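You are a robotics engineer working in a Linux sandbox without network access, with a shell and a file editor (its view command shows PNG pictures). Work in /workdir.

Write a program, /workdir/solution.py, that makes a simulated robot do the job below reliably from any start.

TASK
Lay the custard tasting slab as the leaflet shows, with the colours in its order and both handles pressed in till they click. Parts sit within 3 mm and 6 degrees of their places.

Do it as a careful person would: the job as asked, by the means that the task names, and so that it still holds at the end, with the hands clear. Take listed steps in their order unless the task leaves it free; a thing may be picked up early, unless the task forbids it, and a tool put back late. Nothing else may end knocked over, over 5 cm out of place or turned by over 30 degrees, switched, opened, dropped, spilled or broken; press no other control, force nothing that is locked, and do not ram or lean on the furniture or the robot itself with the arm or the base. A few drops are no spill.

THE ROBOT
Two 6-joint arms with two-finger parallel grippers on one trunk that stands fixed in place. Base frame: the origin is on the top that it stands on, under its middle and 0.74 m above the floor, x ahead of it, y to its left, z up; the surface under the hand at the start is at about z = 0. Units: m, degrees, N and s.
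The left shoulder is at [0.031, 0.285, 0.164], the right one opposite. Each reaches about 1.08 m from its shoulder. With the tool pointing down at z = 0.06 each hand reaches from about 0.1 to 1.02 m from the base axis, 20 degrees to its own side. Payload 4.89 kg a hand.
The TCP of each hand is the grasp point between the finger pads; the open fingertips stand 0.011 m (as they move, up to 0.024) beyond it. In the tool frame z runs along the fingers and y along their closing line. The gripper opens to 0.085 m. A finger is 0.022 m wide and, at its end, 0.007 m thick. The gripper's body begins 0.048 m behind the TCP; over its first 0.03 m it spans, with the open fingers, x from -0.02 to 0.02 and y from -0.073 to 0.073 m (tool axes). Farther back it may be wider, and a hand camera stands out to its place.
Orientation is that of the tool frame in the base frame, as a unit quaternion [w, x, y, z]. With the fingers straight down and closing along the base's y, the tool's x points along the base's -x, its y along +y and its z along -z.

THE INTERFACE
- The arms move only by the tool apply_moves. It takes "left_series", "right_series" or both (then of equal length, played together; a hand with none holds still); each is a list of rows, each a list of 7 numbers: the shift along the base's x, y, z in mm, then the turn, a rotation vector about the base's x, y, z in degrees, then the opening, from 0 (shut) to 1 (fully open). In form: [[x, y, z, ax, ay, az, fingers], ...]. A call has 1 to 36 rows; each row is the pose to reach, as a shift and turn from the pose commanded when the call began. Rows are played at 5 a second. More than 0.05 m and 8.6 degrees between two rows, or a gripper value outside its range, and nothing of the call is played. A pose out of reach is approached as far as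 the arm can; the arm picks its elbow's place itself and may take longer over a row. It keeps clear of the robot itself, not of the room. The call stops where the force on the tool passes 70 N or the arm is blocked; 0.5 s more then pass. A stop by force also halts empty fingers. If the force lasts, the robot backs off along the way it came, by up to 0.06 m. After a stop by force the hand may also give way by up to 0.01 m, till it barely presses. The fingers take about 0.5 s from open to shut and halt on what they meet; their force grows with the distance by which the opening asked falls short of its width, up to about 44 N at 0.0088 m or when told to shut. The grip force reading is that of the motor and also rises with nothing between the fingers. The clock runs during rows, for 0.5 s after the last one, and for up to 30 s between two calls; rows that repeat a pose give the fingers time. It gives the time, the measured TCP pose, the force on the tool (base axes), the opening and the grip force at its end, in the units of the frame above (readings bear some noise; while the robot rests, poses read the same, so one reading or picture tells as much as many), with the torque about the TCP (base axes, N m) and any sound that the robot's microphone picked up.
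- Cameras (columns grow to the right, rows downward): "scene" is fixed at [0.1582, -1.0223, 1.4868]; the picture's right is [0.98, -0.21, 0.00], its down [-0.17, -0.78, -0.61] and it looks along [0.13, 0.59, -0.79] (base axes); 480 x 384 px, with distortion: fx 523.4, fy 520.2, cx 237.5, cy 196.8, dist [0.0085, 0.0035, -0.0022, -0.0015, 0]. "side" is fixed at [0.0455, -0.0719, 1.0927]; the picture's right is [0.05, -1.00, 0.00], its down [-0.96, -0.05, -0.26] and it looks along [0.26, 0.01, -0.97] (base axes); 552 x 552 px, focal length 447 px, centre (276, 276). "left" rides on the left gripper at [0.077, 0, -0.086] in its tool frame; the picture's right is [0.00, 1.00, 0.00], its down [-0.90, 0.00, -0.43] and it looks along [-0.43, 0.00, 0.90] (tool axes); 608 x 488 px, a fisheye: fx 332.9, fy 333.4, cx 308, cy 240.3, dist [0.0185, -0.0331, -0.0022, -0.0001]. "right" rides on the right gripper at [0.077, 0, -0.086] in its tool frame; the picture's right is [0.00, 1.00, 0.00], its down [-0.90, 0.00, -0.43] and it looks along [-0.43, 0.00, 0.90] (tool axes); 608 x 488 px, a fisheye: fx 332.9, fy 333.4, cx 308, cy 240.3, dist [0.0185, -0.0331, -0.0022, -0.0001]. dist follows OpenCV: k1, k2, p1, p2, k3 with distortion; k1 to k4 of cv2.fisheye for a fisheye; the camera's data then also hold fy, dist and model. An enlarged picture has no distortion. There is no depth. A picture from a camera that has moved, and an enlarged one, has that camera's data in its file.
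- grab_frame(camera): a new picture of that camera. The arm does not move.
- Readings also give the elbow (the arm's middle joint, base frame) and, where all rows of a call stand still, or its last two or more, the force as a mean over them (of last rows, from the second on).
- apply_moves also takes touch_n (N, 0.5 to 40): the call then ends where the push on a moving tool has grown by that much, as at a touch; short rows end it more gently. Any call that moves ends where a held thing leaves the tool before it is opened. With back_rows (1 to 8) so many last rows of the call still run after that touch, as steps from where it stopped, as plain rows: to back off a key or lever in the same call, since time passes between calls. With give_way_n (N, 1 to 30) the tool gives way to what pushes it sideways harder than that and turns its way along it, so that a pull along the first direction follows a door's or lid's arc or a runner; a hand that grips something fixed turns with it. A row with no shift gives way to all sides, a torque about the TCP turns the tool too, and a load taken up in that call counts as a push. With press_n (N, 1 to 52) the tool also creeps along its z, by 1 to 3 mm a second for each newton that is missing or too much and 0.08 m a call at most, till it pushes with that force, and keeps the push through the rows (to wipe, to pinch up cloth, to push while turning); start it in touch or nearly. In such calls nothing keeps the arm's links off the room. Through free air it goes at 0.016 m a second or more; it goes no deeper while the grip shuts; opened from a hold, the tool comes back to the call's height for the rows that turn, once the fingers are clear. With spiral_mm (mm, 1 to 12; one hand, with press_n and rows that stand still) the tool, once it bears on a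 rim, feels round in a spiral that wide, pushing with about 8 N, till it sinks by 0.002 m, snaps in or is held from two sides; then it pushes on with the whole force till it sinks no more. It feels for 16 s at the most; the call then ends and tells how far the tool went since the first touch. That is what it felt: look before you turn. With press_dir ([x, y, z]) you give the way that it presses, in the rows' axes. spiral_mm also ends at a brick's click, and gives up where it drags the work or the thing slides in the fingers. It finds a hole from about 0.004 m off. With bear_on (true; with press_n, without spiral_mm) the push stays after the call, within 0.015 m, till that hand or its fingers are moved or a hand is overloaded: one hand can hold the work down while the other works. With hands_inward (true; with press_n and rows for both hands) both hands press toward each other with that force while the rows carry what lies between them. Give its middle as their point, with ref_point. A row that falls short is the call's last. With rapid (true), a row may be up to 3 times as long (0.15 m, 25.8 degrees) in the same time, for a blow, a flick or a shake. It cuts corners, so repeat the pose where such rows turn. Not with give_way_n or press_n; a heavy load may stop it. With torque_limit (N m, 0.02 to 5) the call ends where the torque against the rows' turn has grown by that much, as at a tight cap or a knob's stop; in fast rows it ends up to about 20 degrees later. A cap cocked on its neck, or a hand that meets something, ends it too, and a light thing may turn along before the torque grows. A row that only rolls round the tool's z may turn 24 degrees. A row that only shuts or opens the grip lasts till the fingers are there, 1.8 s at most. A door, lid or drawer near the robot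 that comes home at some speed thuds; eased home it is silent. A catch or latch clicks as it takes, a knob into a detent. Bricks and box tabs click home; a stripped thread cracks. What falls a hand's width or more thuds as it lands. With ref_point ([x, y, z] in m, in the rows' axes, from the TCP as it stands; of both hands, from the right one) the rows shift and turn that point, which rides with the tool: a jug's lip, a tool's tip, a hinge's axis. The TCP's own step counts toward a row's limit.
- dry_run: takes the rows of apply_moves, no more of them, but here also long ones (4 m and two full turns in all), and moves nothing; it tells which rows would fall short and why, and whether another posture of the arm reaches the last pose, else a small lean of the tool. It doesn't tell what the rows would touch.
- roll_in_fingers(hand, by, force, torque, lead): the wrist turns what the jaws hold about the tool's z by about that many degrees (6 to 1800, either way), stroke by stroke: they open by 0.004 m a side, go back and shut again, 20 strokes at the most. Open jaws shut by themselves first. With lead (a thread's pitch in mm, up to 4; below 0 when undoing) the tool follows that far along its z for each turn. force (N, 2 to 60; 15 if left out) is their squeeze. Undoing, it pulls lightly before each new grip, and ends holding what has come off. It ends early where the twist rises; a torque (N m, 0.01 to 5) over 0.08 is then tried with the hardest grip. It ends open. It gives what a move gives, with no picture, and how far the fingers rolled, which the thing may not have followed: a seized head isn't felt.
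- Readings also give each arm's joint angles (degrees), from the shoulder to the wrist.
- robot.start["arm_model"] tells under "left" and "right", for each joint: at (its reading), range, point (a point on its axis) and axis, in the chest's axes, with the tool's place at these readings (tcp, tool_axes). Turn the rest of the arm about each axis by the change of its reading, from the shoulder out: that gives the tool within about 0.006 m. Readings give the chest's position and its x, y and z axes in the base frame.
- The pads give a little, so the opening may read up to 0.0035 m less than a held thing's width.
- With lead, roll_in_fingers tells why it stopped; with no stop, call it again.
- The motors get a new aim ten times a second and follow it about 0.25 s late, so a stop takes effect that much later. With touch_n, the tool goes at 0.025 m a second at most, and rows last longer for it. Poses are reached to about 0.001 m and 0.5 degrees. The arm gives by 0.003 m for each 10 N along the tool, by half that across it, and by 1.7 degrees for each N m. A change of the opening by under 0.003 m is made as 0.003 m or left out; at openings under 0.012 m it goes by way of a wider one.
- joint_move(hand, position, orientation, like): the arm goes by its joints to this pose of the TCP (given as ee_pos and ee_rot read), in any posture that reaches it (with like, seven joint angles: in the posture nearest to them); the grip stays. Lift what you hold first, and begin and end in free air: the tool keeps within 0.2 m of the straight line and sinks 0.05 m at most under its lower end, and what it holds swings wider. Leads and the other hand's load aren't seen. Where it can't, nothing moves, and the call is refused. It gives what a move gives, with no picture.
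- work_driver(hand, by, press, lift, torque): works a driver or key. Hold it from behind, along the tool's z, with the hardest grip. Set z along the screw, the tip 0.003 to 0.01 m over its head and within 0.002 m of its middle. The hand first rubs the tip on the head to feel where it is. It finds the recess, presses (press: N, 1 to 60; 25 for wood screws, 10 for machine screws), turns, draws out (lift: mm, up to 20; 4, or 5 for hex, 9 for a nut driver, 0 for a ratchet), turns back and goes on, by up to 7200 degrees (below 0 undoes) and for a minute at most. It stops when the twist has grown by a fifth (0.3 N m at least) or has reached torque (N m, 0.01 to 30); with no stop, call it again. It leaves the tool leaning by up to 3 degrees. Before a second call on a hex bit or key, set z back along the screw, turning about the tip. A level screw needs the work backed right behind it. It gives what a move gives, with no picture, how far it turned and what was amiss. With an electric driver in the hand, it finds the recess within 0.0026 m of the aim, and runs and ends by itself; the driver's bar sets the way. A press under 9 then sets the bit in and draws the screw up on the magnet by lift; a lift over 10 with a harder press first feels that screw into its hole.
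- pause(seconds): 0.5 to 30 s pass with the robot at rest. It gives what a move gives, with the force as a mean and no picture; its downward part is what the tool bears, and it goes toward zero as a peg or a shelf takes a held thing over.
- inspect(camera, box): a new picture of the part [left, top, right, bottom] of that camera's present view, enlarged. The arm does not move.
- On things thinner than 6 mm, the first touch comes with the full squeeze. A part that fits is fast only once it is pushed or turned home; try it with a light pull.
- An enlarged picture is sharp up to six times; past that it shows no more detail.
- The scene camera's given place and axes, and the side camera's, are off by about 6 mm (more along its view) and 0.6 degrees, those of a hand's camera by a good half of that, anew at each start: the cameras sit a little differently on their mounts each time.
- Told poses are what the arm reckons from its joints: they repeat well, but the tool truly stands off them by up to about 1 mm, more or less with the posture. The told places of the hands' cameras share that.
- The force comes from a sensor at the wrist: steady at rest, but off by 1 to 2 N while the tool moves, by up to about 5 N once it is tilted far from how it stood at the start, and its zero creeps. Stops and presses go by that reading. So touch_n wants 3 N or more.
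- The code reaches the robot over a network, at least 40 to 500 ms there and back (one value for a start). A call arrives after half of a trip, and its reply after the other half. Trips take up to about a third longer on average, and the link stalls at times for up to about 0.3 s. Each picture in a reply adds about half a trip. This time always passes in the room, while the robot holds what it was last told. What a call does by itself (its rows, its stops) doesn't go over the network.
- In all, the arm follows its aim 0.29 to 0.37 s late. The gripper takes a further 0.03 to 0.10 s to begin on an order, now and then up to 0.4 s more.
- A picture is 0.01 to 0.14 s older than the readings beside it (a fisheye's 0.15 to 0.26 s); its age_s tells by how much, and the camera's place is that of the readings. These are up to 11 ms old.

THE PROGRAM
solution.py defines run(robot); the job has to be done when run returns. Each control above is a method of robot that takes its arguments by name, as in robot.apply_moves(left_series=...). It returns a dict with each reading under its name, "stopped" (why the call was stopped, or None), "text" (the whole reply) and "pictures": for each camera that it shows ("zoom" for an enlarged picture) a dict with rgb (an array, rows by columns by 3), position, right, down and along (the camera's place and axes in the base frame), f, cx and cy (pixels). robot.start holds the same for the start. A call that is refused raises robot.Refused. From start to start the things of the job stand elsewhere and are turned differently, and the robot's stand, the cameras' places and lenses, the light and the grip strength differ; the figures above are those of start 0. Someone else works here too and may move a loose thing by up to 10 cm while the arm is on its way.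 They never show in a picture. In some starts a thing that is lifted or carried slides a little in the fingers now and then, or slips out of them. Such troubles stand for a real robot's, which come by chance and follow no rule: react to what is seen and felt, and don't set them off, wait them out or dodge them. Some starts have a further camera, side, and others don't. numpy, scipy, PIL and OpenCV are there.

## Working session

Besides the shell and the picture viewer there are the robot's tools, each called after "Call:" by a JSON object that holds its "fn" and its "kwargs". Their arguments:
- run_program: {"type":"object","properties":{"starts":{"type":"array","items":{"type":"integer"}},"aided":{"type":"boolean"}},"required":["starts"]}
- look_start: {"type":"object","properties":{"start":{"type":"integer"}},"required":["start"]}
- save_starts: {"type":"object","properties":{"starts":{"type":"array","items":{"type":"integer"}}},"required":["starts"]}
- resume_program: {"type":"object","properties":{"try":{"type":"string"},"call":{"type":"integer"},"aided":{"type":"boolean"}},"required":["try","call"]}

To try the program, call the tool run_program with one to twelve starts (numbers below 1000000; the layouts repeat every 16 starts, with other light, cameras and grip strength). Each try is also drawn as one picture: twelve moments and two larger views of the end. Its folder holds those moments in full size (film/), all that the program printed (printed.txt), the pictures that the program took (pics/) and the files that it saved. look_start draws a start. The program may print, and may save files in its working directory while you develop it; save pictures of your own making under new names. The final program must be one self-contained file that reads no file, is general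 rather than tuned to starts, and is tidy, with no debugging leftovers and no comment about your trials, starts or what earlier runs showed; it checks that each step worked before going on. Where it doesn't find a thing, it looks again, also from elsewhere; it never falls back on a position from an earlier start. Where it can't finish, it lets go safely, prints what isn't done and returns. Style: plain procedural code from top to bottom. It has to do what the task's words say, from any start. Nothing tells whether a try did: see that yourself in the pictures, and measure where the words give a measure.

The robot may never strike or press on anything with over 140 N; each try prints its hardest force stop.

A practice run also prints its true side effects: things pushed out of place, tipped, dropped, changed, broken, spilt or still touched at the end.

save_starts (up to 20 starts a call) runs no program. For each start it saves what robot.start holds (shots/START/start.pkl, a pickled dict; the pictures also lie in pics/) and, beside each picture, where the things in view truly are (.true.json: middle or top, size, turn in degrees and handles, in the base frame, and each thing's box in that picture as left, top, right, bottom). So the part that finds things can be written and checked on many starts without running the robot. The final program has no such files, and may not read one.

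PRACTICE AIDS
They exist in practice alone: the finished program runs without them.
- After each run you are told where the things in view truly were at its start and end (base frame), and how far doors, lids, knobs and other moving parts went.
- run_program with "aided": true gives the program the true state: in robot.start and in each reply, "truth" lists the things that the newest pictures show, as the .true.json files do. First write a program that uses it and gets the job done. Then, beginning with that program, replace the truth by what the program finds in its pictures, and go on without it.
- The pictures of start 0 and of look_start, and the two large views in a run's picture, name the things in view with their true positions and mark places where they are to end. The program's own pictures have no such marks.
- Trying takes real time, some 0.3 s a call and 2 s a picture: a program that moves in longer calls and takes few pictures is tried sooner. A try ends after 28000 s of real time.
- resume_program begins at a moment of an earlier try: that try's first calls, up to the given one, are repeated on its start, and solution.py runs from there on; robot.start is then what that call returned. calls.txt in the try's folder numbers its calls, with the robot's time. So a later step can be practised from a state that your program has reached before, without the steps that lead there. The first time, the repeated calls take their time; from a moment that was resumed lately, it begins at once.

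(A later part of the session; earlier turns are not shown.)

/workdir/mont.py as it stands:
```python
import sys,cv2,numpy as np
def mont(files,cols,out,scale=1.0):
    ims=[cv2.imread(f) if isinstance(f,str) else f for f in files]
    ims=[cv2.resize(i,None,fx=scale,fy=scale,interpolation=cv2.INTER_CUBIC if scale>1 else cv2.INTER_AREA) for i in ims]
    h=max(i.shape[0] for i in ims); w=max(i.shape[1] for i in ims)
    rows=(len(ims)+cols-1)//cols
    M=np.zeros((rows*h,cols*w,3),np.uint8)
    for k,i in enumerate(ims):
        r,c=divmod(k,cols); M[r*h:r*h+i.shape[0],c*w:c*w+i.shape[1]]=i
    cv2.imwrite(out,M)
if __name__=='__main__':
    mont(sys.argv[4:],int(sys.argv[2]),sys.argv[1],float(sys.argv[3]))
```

View /workdir/v/a.png

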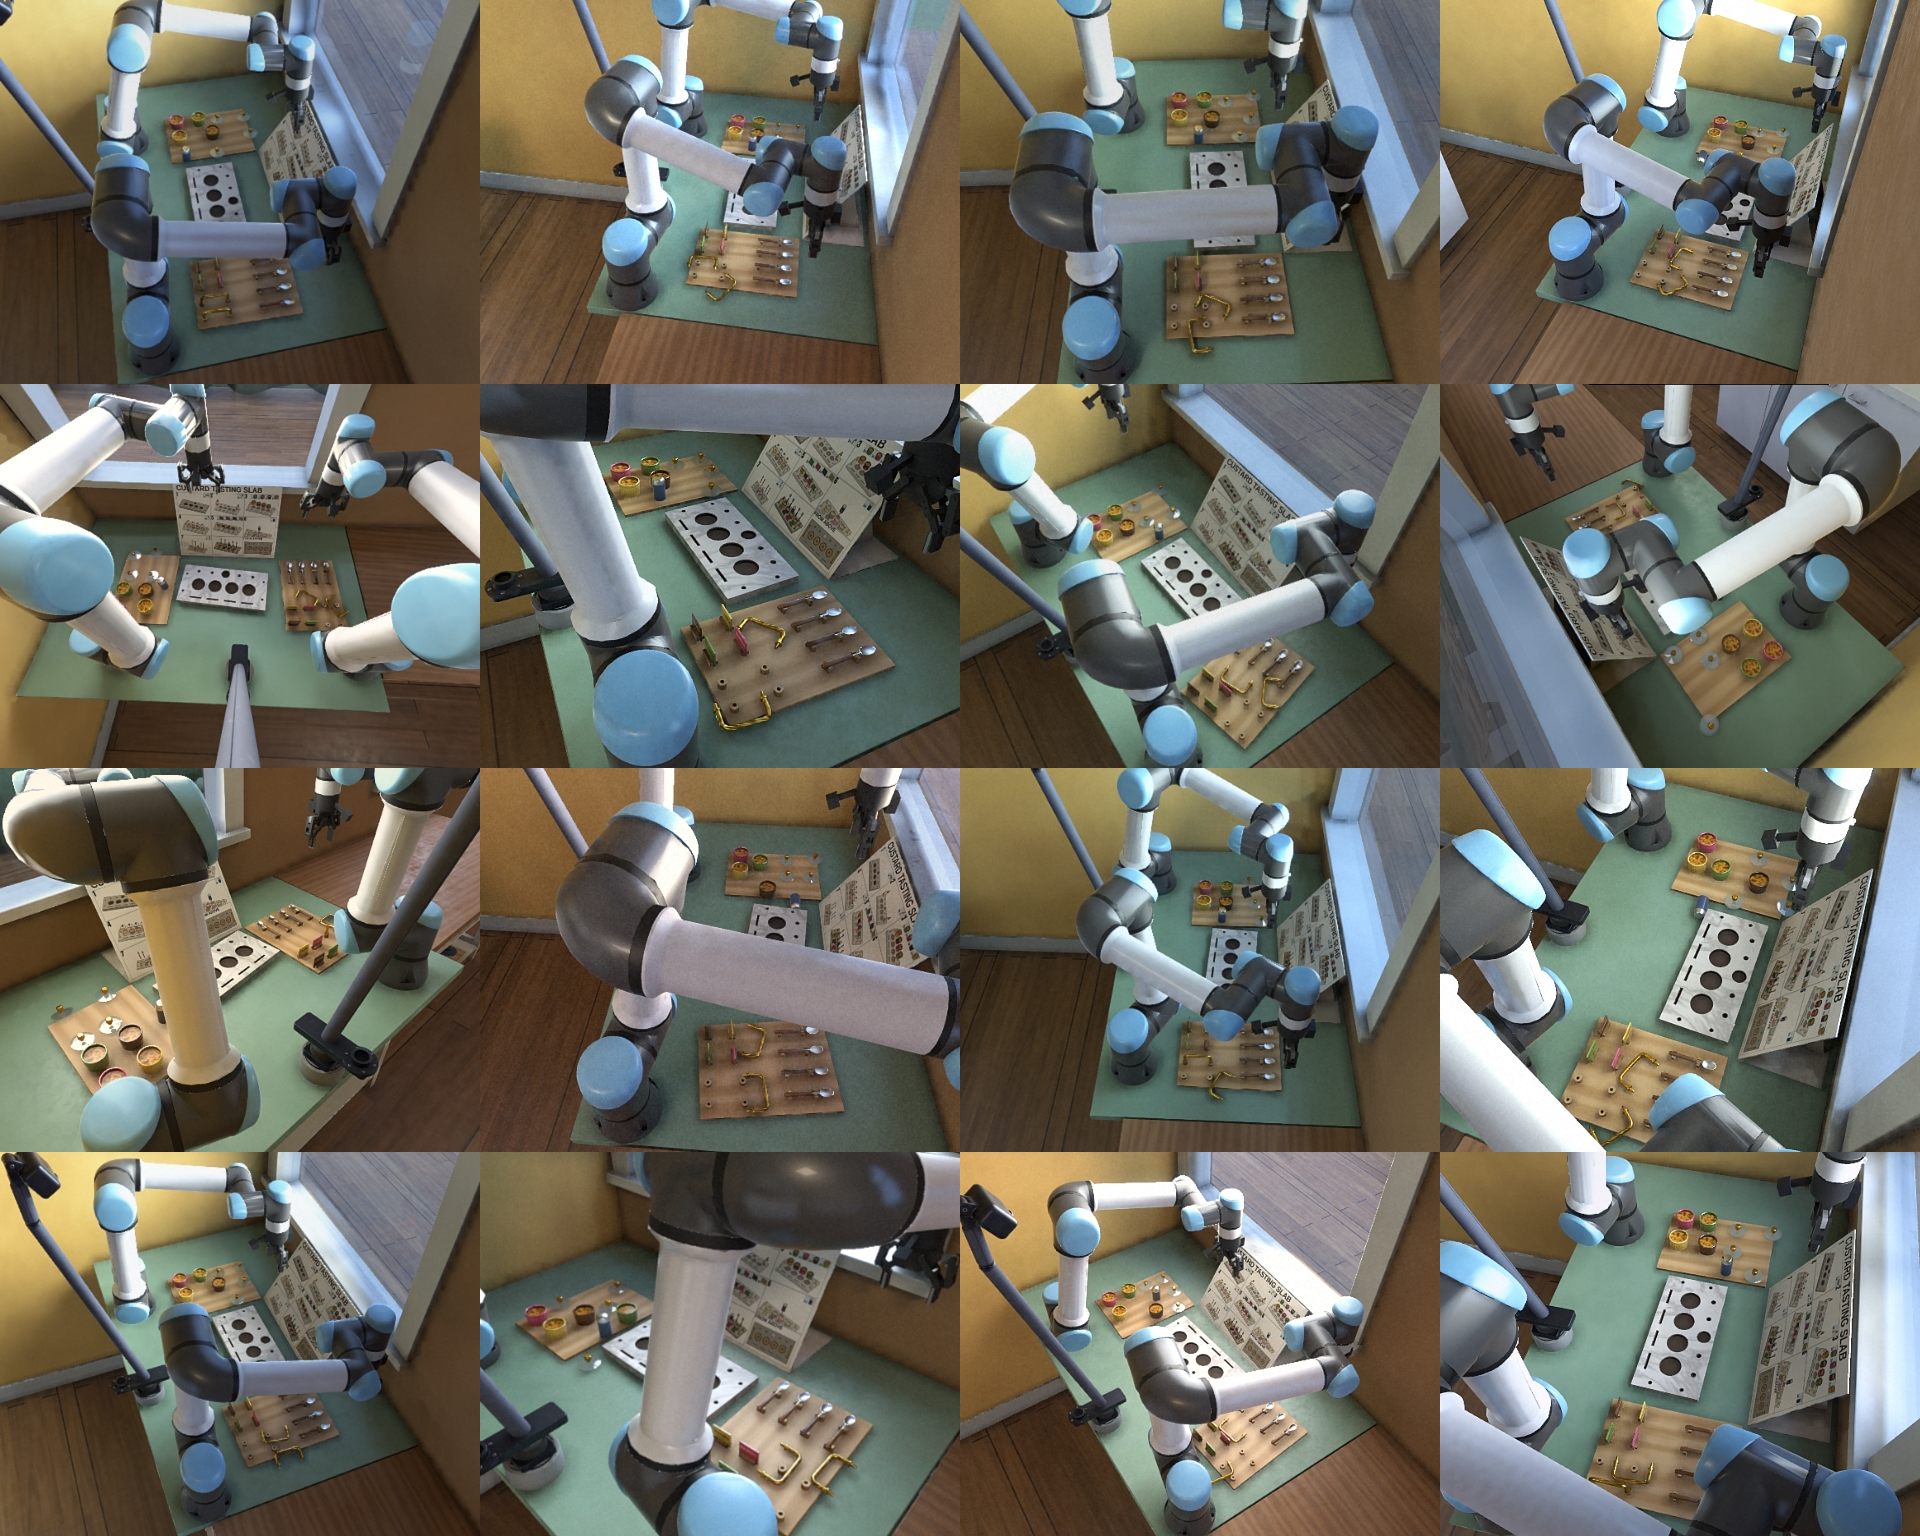

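View /workdir/v/b.png

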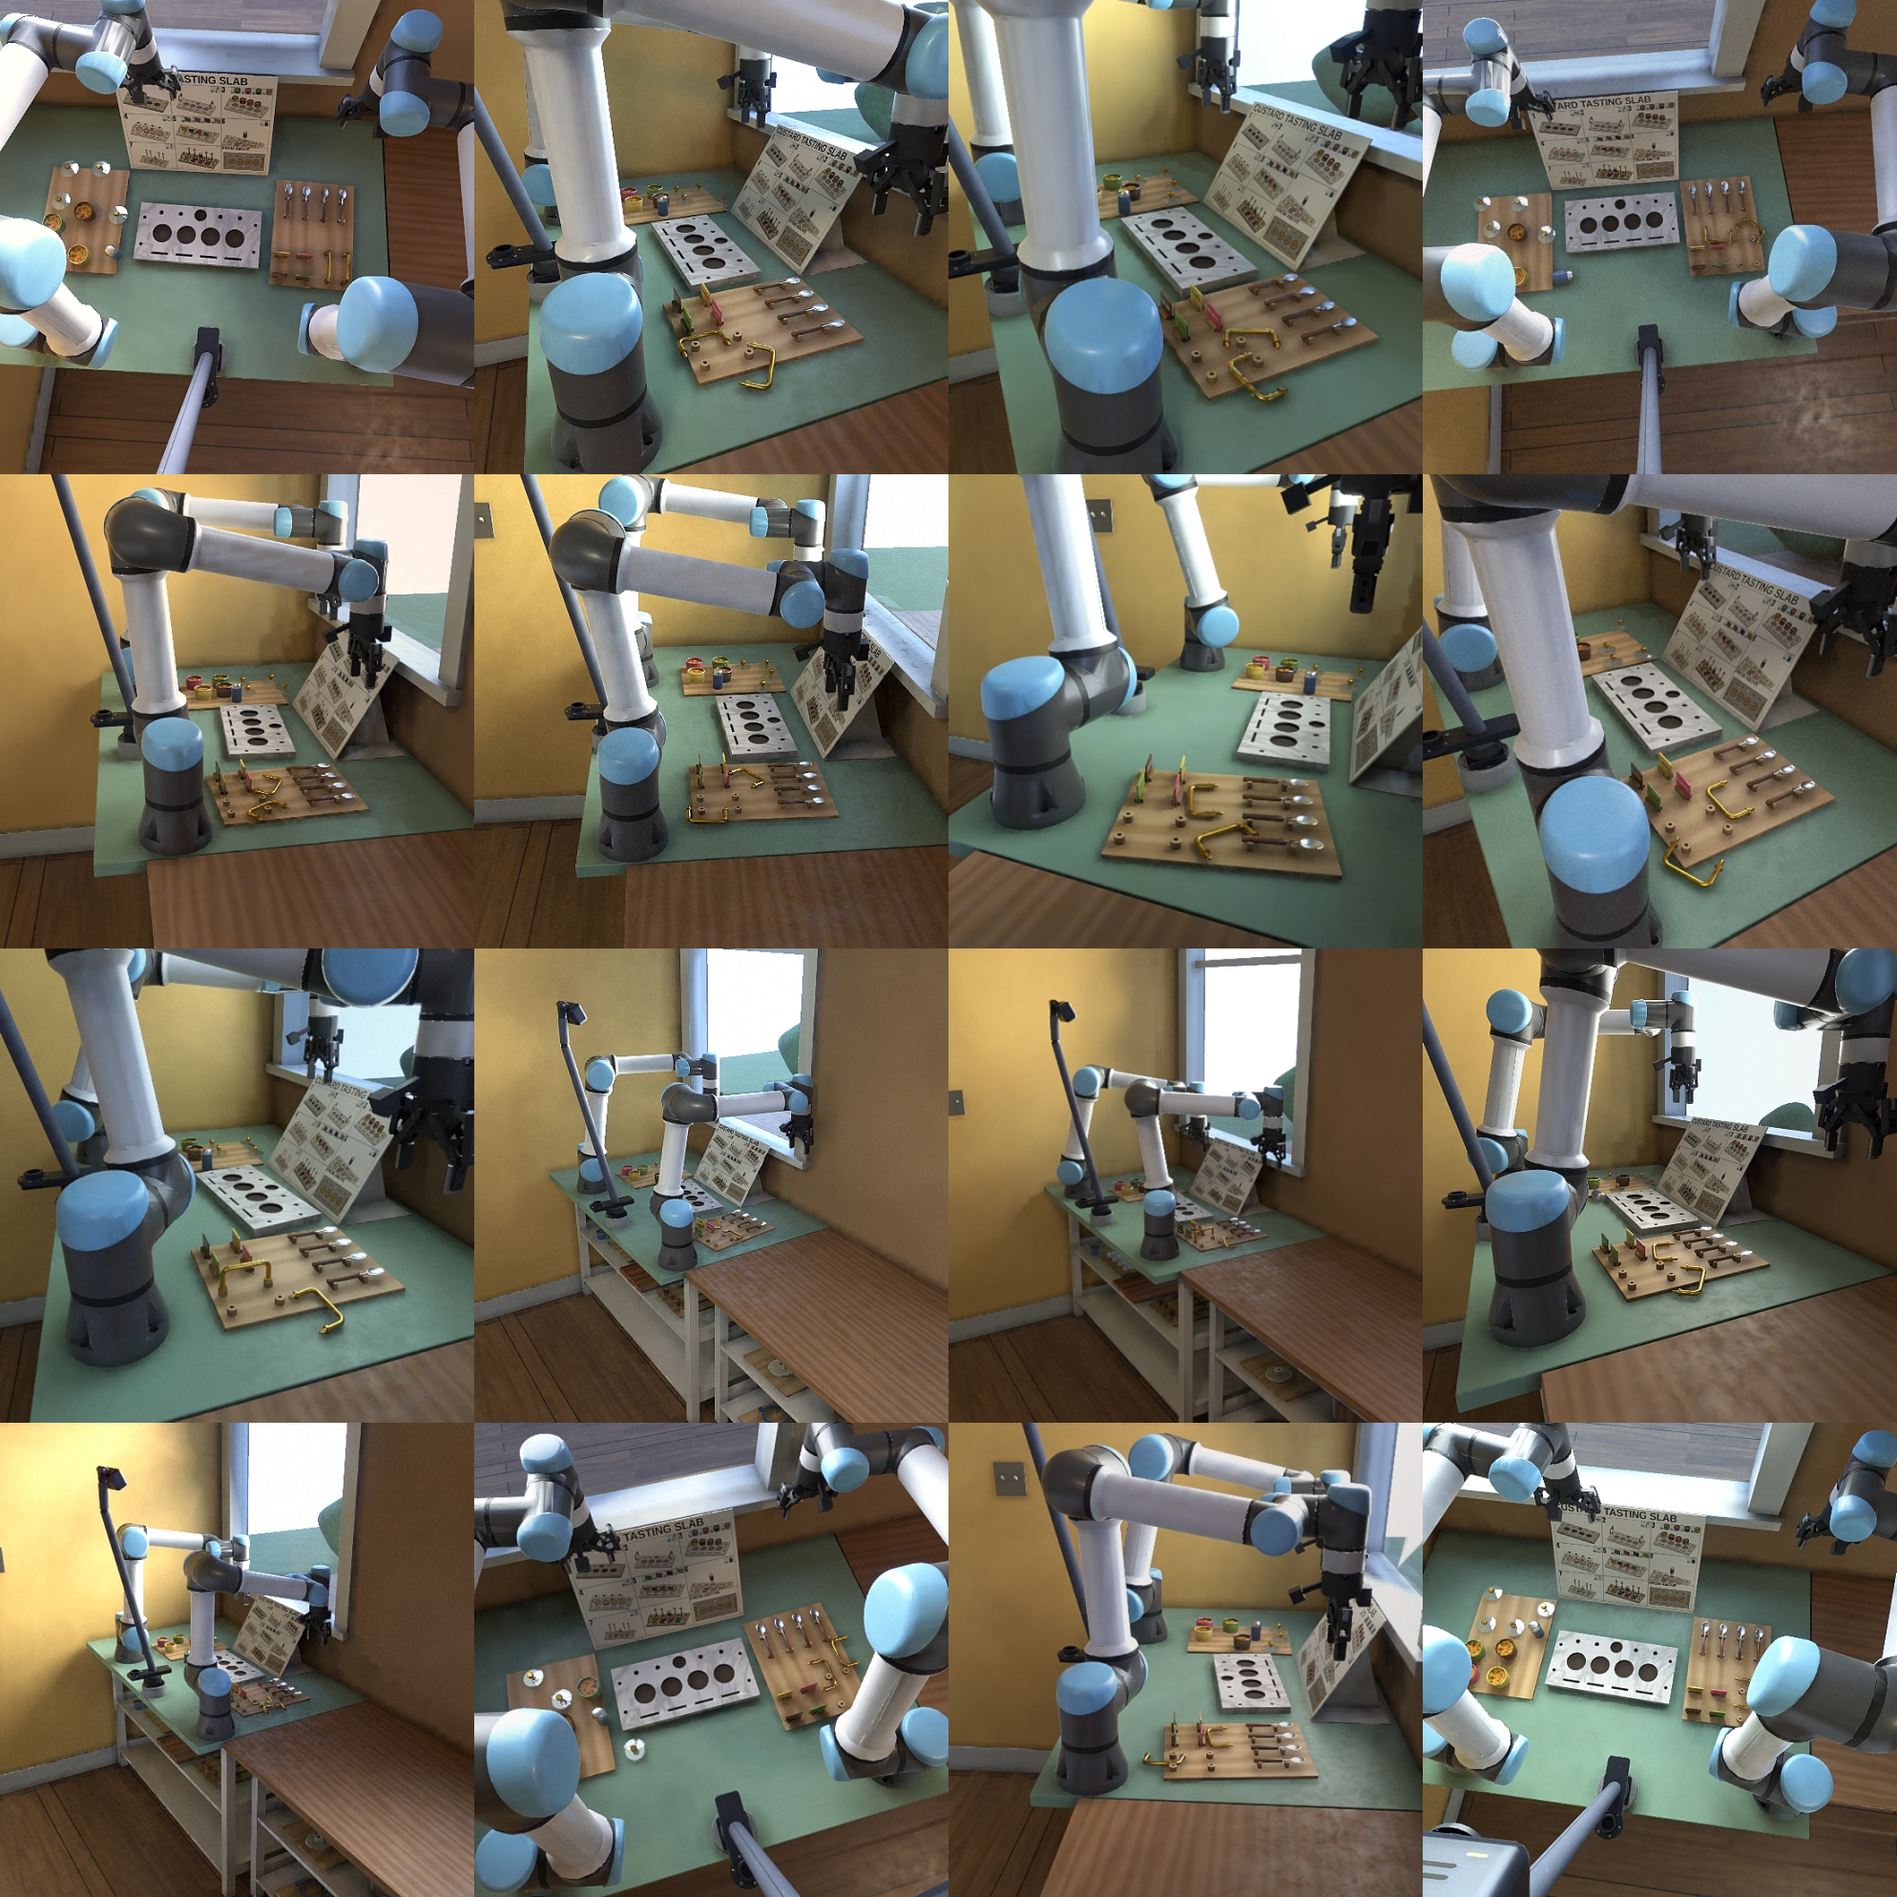

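```bash
cd /workdir; cat > base.py <<'E'
import numpy as np, cv2, time
from scipy.spatial.transform import Rotation as Rot

S = {}
def quat(q): return Rot.from_quat([q[1],q[2],q[3],q[0]])
DOWN = Rot.from_matrix(np.diag([-1.,1,-1]))
def down(yaw=0,pitch=0,roll=0):
    return Rot.from_euler('z',yaw,degrees=True)*Rot.from_euler('y',-pitch,degrees=True)*Rot.from_euler('x',roll,degrees=True)*DOWN
def init(robot):
    S['robot']=robot; S['r']=robot.start
    for h in ('left','right'):
        S[h]=dict(p=np.array(robot.start[h+'_ee_pos']),R=quat(robot.start[h+'_ee_rot']),g=1.0)
def go(h,p=None,R=None,g=None,step=0.04,rstep=8,hold=0,**kw):
    a=S[h]
    p=a['p'] if p is None else np.array(p,float); R=a['R'] if R is None else R; g=a['g'] if g is None else g
    rv=(R*a['R'].inv()).as_rotvec(degrees=True); d=p-a['p']
    n=int(max(1,np.ceil(np.linalg.norm(d)/step),np.ceil(np.linalg.norm(rv)/rstep)))
    rows=[[*(d*1000*k/n),*(rv*k/n),g] for k in range(1,n+1)]
    rows+= [rows[-1]]*hold
    r=S['robot'].apply_moves(**{h+'_series':[[float(x) for x in w] for w in rows]},**kw)
    S['r']=r
    a.update(p=p,R=R,g=g)
    if r['stopped']:
        print('stopped',r['stopped'])
        a.update(p=np.array(r[h+'_ee_pos']),R=quat(r[h+'_ee_rot']))
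    return r
E
cat > ex1.py <<'E'
def run(robot):
    init(robot)
    r=go('left',[0.40,0.25,0.30],down(0))
    print(r['text']); print(r.keys(), list(r['pictures']))
    r=go('left',[0.45,0.08,0.33],down(0,25))
    print(r['text'])
    r=robot.grab_frame(camera='left'); print(r['text'],list(r['pictures']))
    for box in ([100,0,500,320],[100,0,300,160],[200,0,400,160],[300,0,500,160],[100,100,300,260],[200,100,400,260],[300,100,500,260]):
        r=robot.inspect(camera='left',box=box)
    print(r['text']); print({k:(v.shape if k=='rgb' else v) for k,v in r['pictures']['zoom'].items()})
    r=go('left',[0.33,0.05,0.22],down(0,-15))
    robot.grab_frame(camera='left')
    r=go('left',[0.38,0.40,0.22],down(0,-15))
    robot.grab_frame(camera='left')
    r=go('right',[0.36,-0.27,0.22],down(0,-15))
    robot.grab_frame(camera='right')
E
cat base.py ex1.py > solution.py
```

```text
(no output)
```

Call:
{"fn": "run_program", "kwargs": {"starts": [0], "aided": true}}

```text
start 0: the program ran to its end; ended at 17 s after 16 calls; force stops 0; side effects: none; picture: runs/002_start0/film.png
truly, at the start (base frame, m): marble slab middle [0.334, 0.055, 0.011], turned -91.0 degrees; yellow custard pot middle [0.253, 0.384, 0.027], turned -90.0 degrees; yellow flavour tag middle [0.289, -0.184, 0.027], turned -92.0 degrees; brown custard pot middle [0.38, 0.389, 0.027], turned -30.0 degrees; brown flavour tag middle [0.229, -0.181, 0.027], turned -92.0 degrees; pink custard pot middle [0.253, 0.472, 0.027], turned -90.0 degrees; pink flavour tag middle [0.286, -0.249, 0.027], turned -92.0 degrees; green custard pot middle [0.34, 0.472, 0.027], turned -90.0 degrees; green flavour tag middle [0.226, -0.246, 0.027], turned -92.0 degrees; glass lid middle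 [0.416, 0.472, 0.024], turned -90.0 degrees; glass lid middle [0.52, 0.464, 0.024], turned 21.0 degrees; glass lid middle [0.381, 0.296, 0.024], turned 97.0 degrees; glass lid middle [0.526, 0.368, 0.024], turned -172.0 degrees; tasting spoon middle [0.447, -0.201, 0.024], turned -92.0 degrees; tasting spoon middle [0.445, -0.254, 0.024], turned -92.0 degrees; tasting spoon middle [0.443, -0.307, 0.024], turned -92.0 degrees
truly, at the end (base frame, m): marble slab middle [0.334, 0.055, 0.011], turned -91.0 degrees; yellow custard pot middle [0.253, 0.384, 0.027], turned -90.0 degrees; yellow flavour tag middle [0.289, -0.184, 0.027], turned -92.0 degrees; brown custard pot middle [0.38, 0.389, 0.027], turned -30.0 degrees; brown flavour tag middle [0.229, -0.181, 0.027], turned -92.0 degrees; pink custard pot middle [0.253, 0.472, 0.027], turned -90.0 degrees; pink flavour tag middle [0.286, -0.249, 0.027], turned -92.0 degrees; green custard pot middle [0.34, 0.472, 0.027], turned -90.0 degrees; green flavour tag middle [0.226, -0.246, 0.027], turned -92.0 degrees; glass lid middle [0.416, 0.472, 0.024], turned -90.0 degrees; glass lid middle [0.52, 0.464, 0.024], turned 21.0 degrees; glass lid middle [0.381, 0.296, 0.024], turned 97.0 degrees; glass lid middle [0.526, 0.368, 0.024], turned -172.0 degrees; tasting spoon middle [0.447, -0.201, 0.024], turned -92.0 degrees; tasting spoon middle [0.445, -0.254, 0.024], turned -92.0 degrees; tasting spoon middle [0.443, -0.307, 0.024], turned -92.0 degrees
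t: 2.0
left_ee_pos: [0.3998, 0.2499, 0.2996]
left_ee_rot: [0.002, -0.001, 1.0, -0.001]
left_contact_force: [0.3, 0.3, -0.2]
left_ft_torque: [-0.01, 0.07, 0.0]
left_grip_width: 0.0853
left_finger_force: 0.0
left_joint angles: [5.9, -18.7, 0.0, 112.4, 93.9, 89.9, 6.0]
left_elbow: [-0.077, 0.427, 0.5671]
right_ee_pos: [0.5567, -0.3442, 0.2821]
right_ee_rot: [0.0, 0.0, 1.0, 0.001]
right_contact_force: [-1.2, 0.2, -0.1]
right_ft_torque: [-0.03, -0.17, -0.01]
right_grip_width: 0.0853
right_finger_force: 0.0
right_joint angles: [-6.8, -0.3, 0.0, 99.9, 99.5, 89.9, -6.8]
right_elbow: [0.0579, -0.413, 0.5892]
left joints allow a turn about the tool's z of: [180.0, -170.0]
chest position: [0.0, 0.0, 0.164]
chest axes: [[1.0, 0.0001, 0.0], [-0.0001, 1.0, 0.0], [0.0, 0.0, 1.0]]
dict_keys(['stopped', 'text', 't', 'left_ee_pos', 'left_ee_rot', 'left_contact_force', 'left_ft_torque', 'left_grip_width', 'left_finger_force', 'left_joint angles', 'left_elbow', 'right_ee_pos', 'right_ee_rot', 'right_contact_force', 'right_ft_torque', 'right_grip_width', 'right_finger_force', 'right_joint angles', 'right_elbow', "left joints allow a turn about the tool's z of", 'chest position', 'chest axes', 'truth', 'pictures']) []
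t: 4.0
left_ee_pos: [0.4499, 0.0799, 0.3299]
left_ee_rot: [0.215, 0.0, 0.977, -0.001]
left_contact_force: [0.0, -0.1, 0.3]
left_ft_torque: [-0.01, 0.01, -0.02]
left_grip_width: 0.0853
left_finger_force: 0.0
left_joint angles: [32.2, -7.2, 0.0, 107.8, 122.0, 102.8, 29.8]
left_elbow: [0.0109, 0.4422, 0.586]
right_ee_pos: [0.5566, -0.3444, 0.282]
right_ee_rot: [0.0, 0.0, 1.0, 0.0]
right_contact_force: [-0.9, 0.1, -0.1]
right_ft_torque: [-0.03, -0.14, -0.01]
right_grip_width: 0.0853
right_finger_force: 0.2
right_joint angles: [-6.8, -0.3, 0.0, 99.9, 99.6, 90.0, -6.8]
right_elbow: [0.0579, -0.413, 0.5892]
left joints allow a turn about the tool's z of: [200.0, -140.0]
chest position: [0.0, 0.0, 0.164]
chest axes: [[1.0, -0.0001, 0.0], [0.0001, 1.0, 0.0], [0.0, 0.0, 1.0]]
taken ['left']
2.52 times; it has an f, cx and cy of its own
{'position': array([0.3437, 0.0796, 0.3767]), 'right': array([ 3.0e-04,  1.0e+00, -4.3e-03]), 'down': array([0.6373, 0.0031, 0.7707]), 'along': array([ 0.7707, -0.003 , -0.6373]), 'f': 839.0, 'cx': 21.2, 'cy': 490.0, 'age_s': 0.181, 'rgb': (608, 608, 3)}
```

```bash
cd /workdir; ls -R runs/002_start0; cat runs/002_start0/calls.txt; ls runs
```

```text
runs/002_start0:
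calls.txt
film
film.png
pics
printed.txt
solution.py

runs/002_start0/film:
00_0s.png
01_0s.png
02_5s.png
03_5s.png
04_5s.png
05_11s.png
06_11s.png
07_16s.png
08_16s.png
09_16s.png
10_17s.png
11_17s.png

runs/002_start0/pics:
000_left.json
000_left.png
000_right.json
000_right.png
000_scene.json
000_scene.png
000_side.json
000_side.png
003_left.json
003_left.png
004_zoom.json
004_zoom.png
005_zoom.json
005_zoom.png
007_zoom.json
007_zoom.png
008_zoom.json
008_zoom.png
009_zoom.json
009_zoom.png
010_zoom.json
010_zoom.png
011_zoom.json
011_zoom.png
013_left.json
013_left.png
016_left.json
016_left.png
019_right.json
019_right.png
1 2.0 s apply_moves
2 4.0 s apply_moves
3 4.3 s grab_frame
4 4.9 s inspect
5 5.5 s inspect
6 6.0 s inspect
7 6.5 s inspect
8 7.0 s inspect
9 7.6 s inspect
10 8.1 s inspect
11 10.4 s apply_moves
12 10.8 s grab_frame
13 13.7 s apply_moves
14 14.1 s grab_frame
15 16.4 s apply_moves
16 16.8 s grab_frame
002_start0
```

View /workdir/runs/002_start0/film.png

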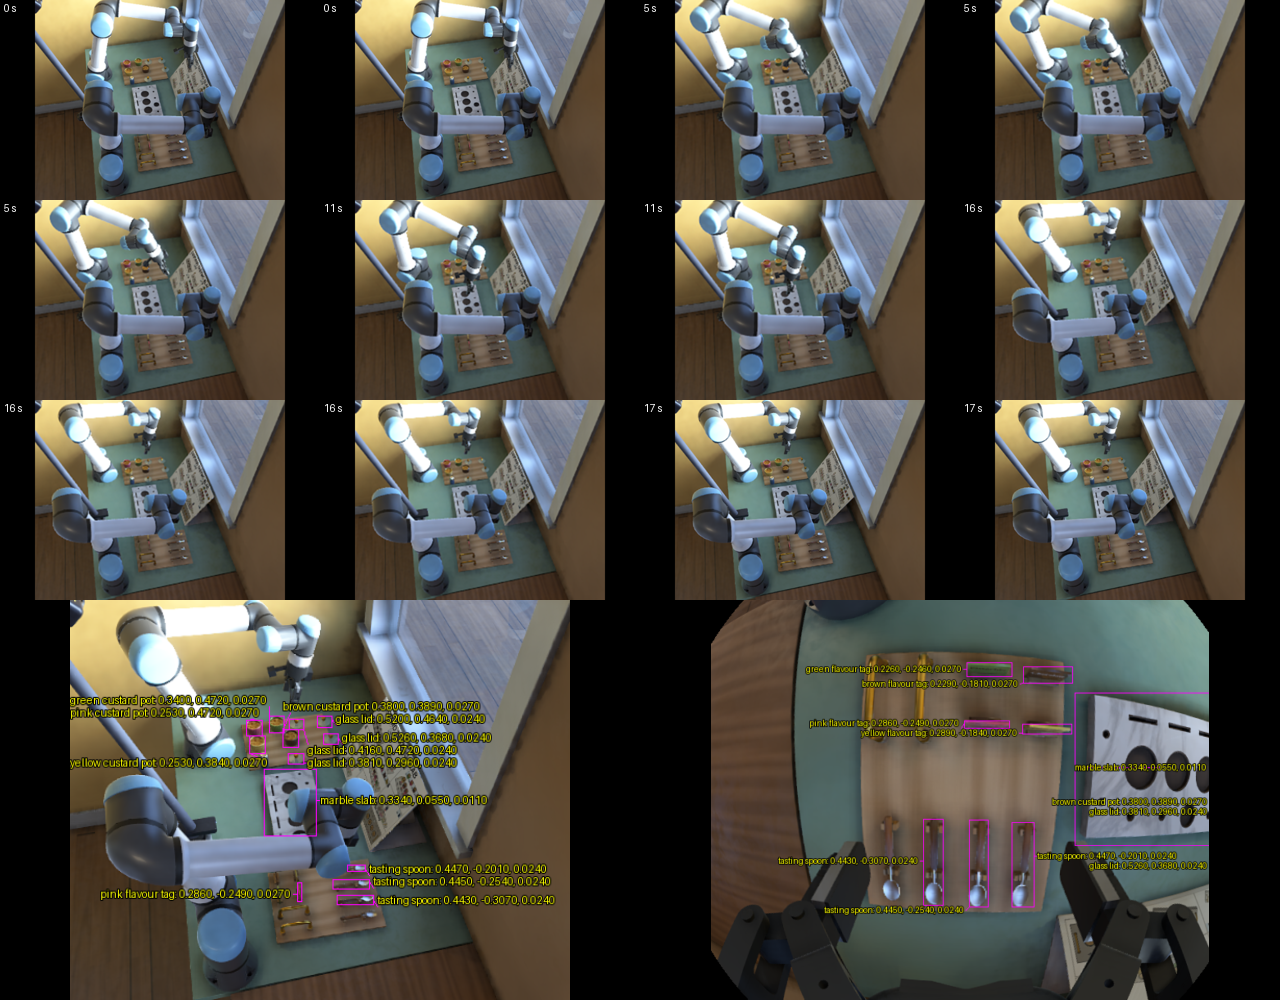

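```bash
cd /workdir; python3 -c "
import cv2
from mont import mont
d='runs/002_start0/pics/'
mont([d+'003_left.png',d+'013_left.png',d+'016_left.png',d+'019_right.png'],2,'v/a.png',1.5)
mont([cv2.imread(d+f'{i:03d}_zoom.png')[::-1,::-1] for i in (4,5,7,8,9,10,11)],3,'v/b.png')
"
```

```text
(no output)
```

View /workdir/v/a.png

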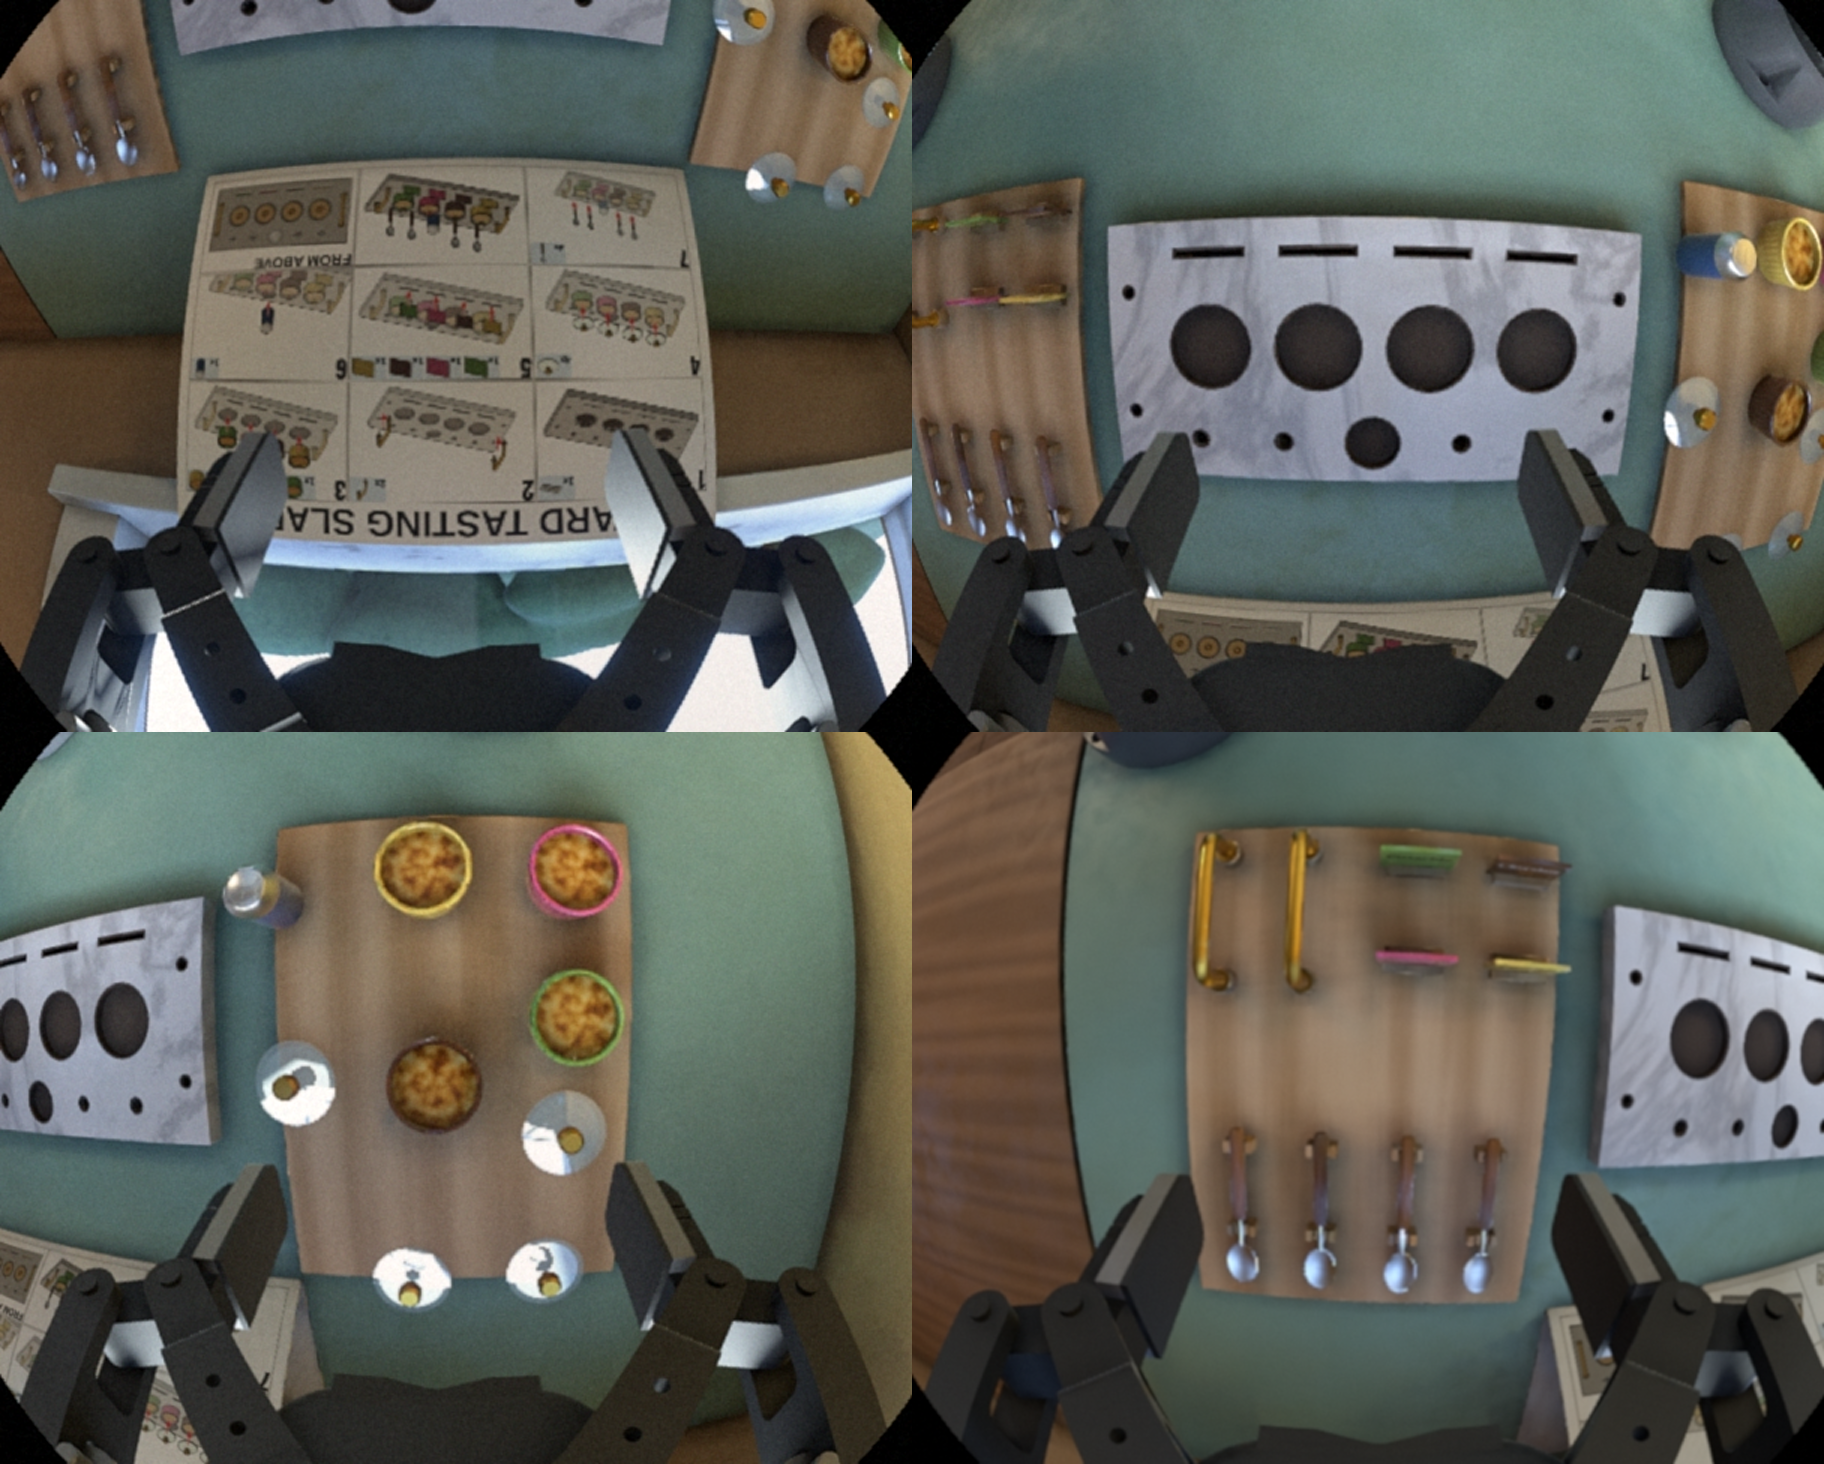

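View /workdir/v/b.png

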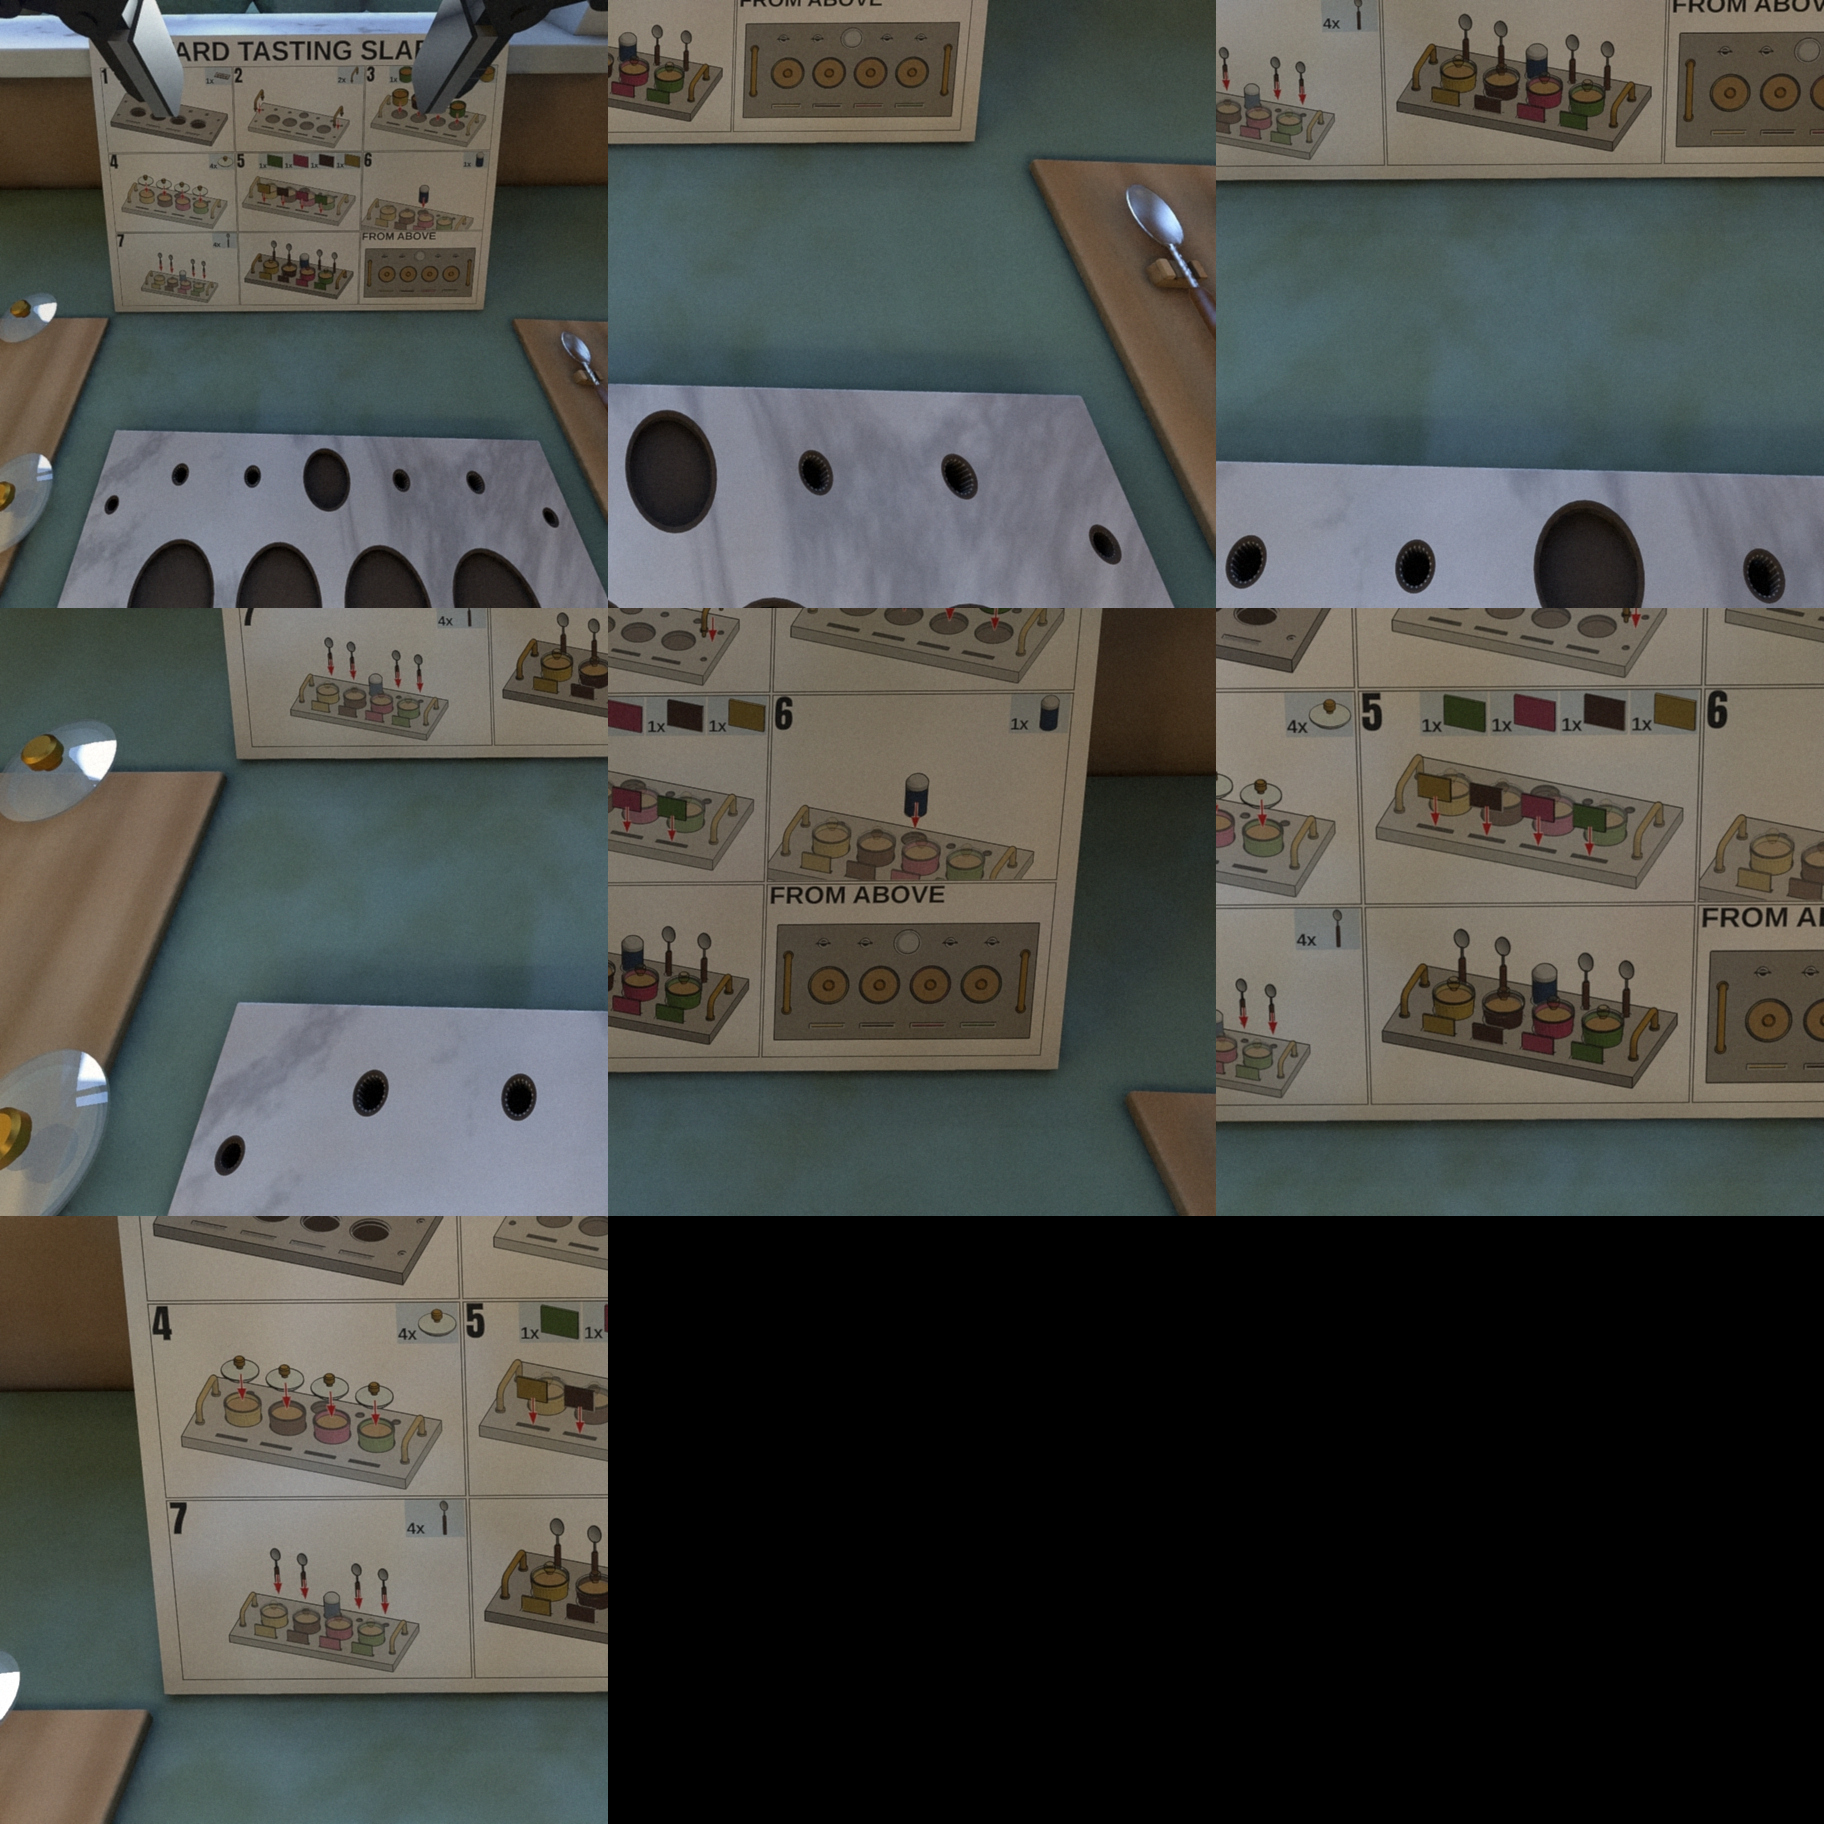

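```bash
cd /workdir; cat >> base.py <<'E'
CAM=np.array([0.077,0,-0.086]); ALONG=np.array([-0.4308,0,0.9024])
def lookpose(T,d,yaw=0,tilt=0,roll=0):
    R=down(yaw,tilt-25.5,roll)
    return np.array(T)-R.apply(ALONG)*d-R.apply(CAM),R
def look(h,T,d,yaw=0,tilt=0,roll=0,half=52,centre=(308,240)):
    p,R=lookpose(T,d,yaw,tilt,roll)
    go(h,p,R,hold=2)
    return zoom(h,centre,half)
def zoom(h,c,half):
    return S['robot'].inspect(camera=h,box=[int(c[0]-half),int(c[1]-half),int(c[0]+half),int(c[1]+half)])['pictures']['zoom']
E
cat > ex2.py <<'E'
def run(robot):
    init(robot)
    go('left',[0.40,0.25,0.30],down(0))
    look('left',[0.585,0.06,0.045],0.24,0,40,half=75)
    zoom('left',(170,240),75)
    zoom('left',(440,240),75)
    look('left',[0.63,0.06,0.13],0.24,0,40,half=75)
    look('left',[0.675,0.06,0.21],0.24,0,45,half=75)
    zoom('left',(170,240),75)
    zoom('left',(440,240),75)
    go('left',[0.40,0.3,0.30],down(0))
    look('left',[0.253,0.384,0.03],0.22,0,10)
    look('left',[0.38,0.389,0.03],0.25,0,50)
    look('left',[0.526,0.368,0.02],0.25,0,55)
    look('left',[0.526,0.368,0.02],0.22,0,0)
    look('left',[0.27,0.29,0.04],0.25,-60,45,half=60)
    go('left',[0.40,0.4,0.30],down(0))
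    go('right',[0.40,-0.3,0.30],down(0))
    look('right',[0.289,-0.2,0.03],0.25,0,40,half=70)
    look('right',[0.289,-0.2,0.03],0.25,0,-35,half=70)
    go('right',[0.35,-0.3,0.25],down(0))
    look('right',[0.265,-0.36,0.03],0.25,90,55,half=80)
    look('right',[0.445,-0.36,0.02],0.25,90,55,half=80)
    look('right',[0.445,-0.33,0.02],0.22,0,0,half=90)
    look('right',[0.265,-0.33,0.03],0.22,0,0,half=90)
    look('right',[0.33,-0.09,0.02],0.22,0,0,half=90)
E
cat base.py ex2.py > solution.py
```

```text
(no output)
```

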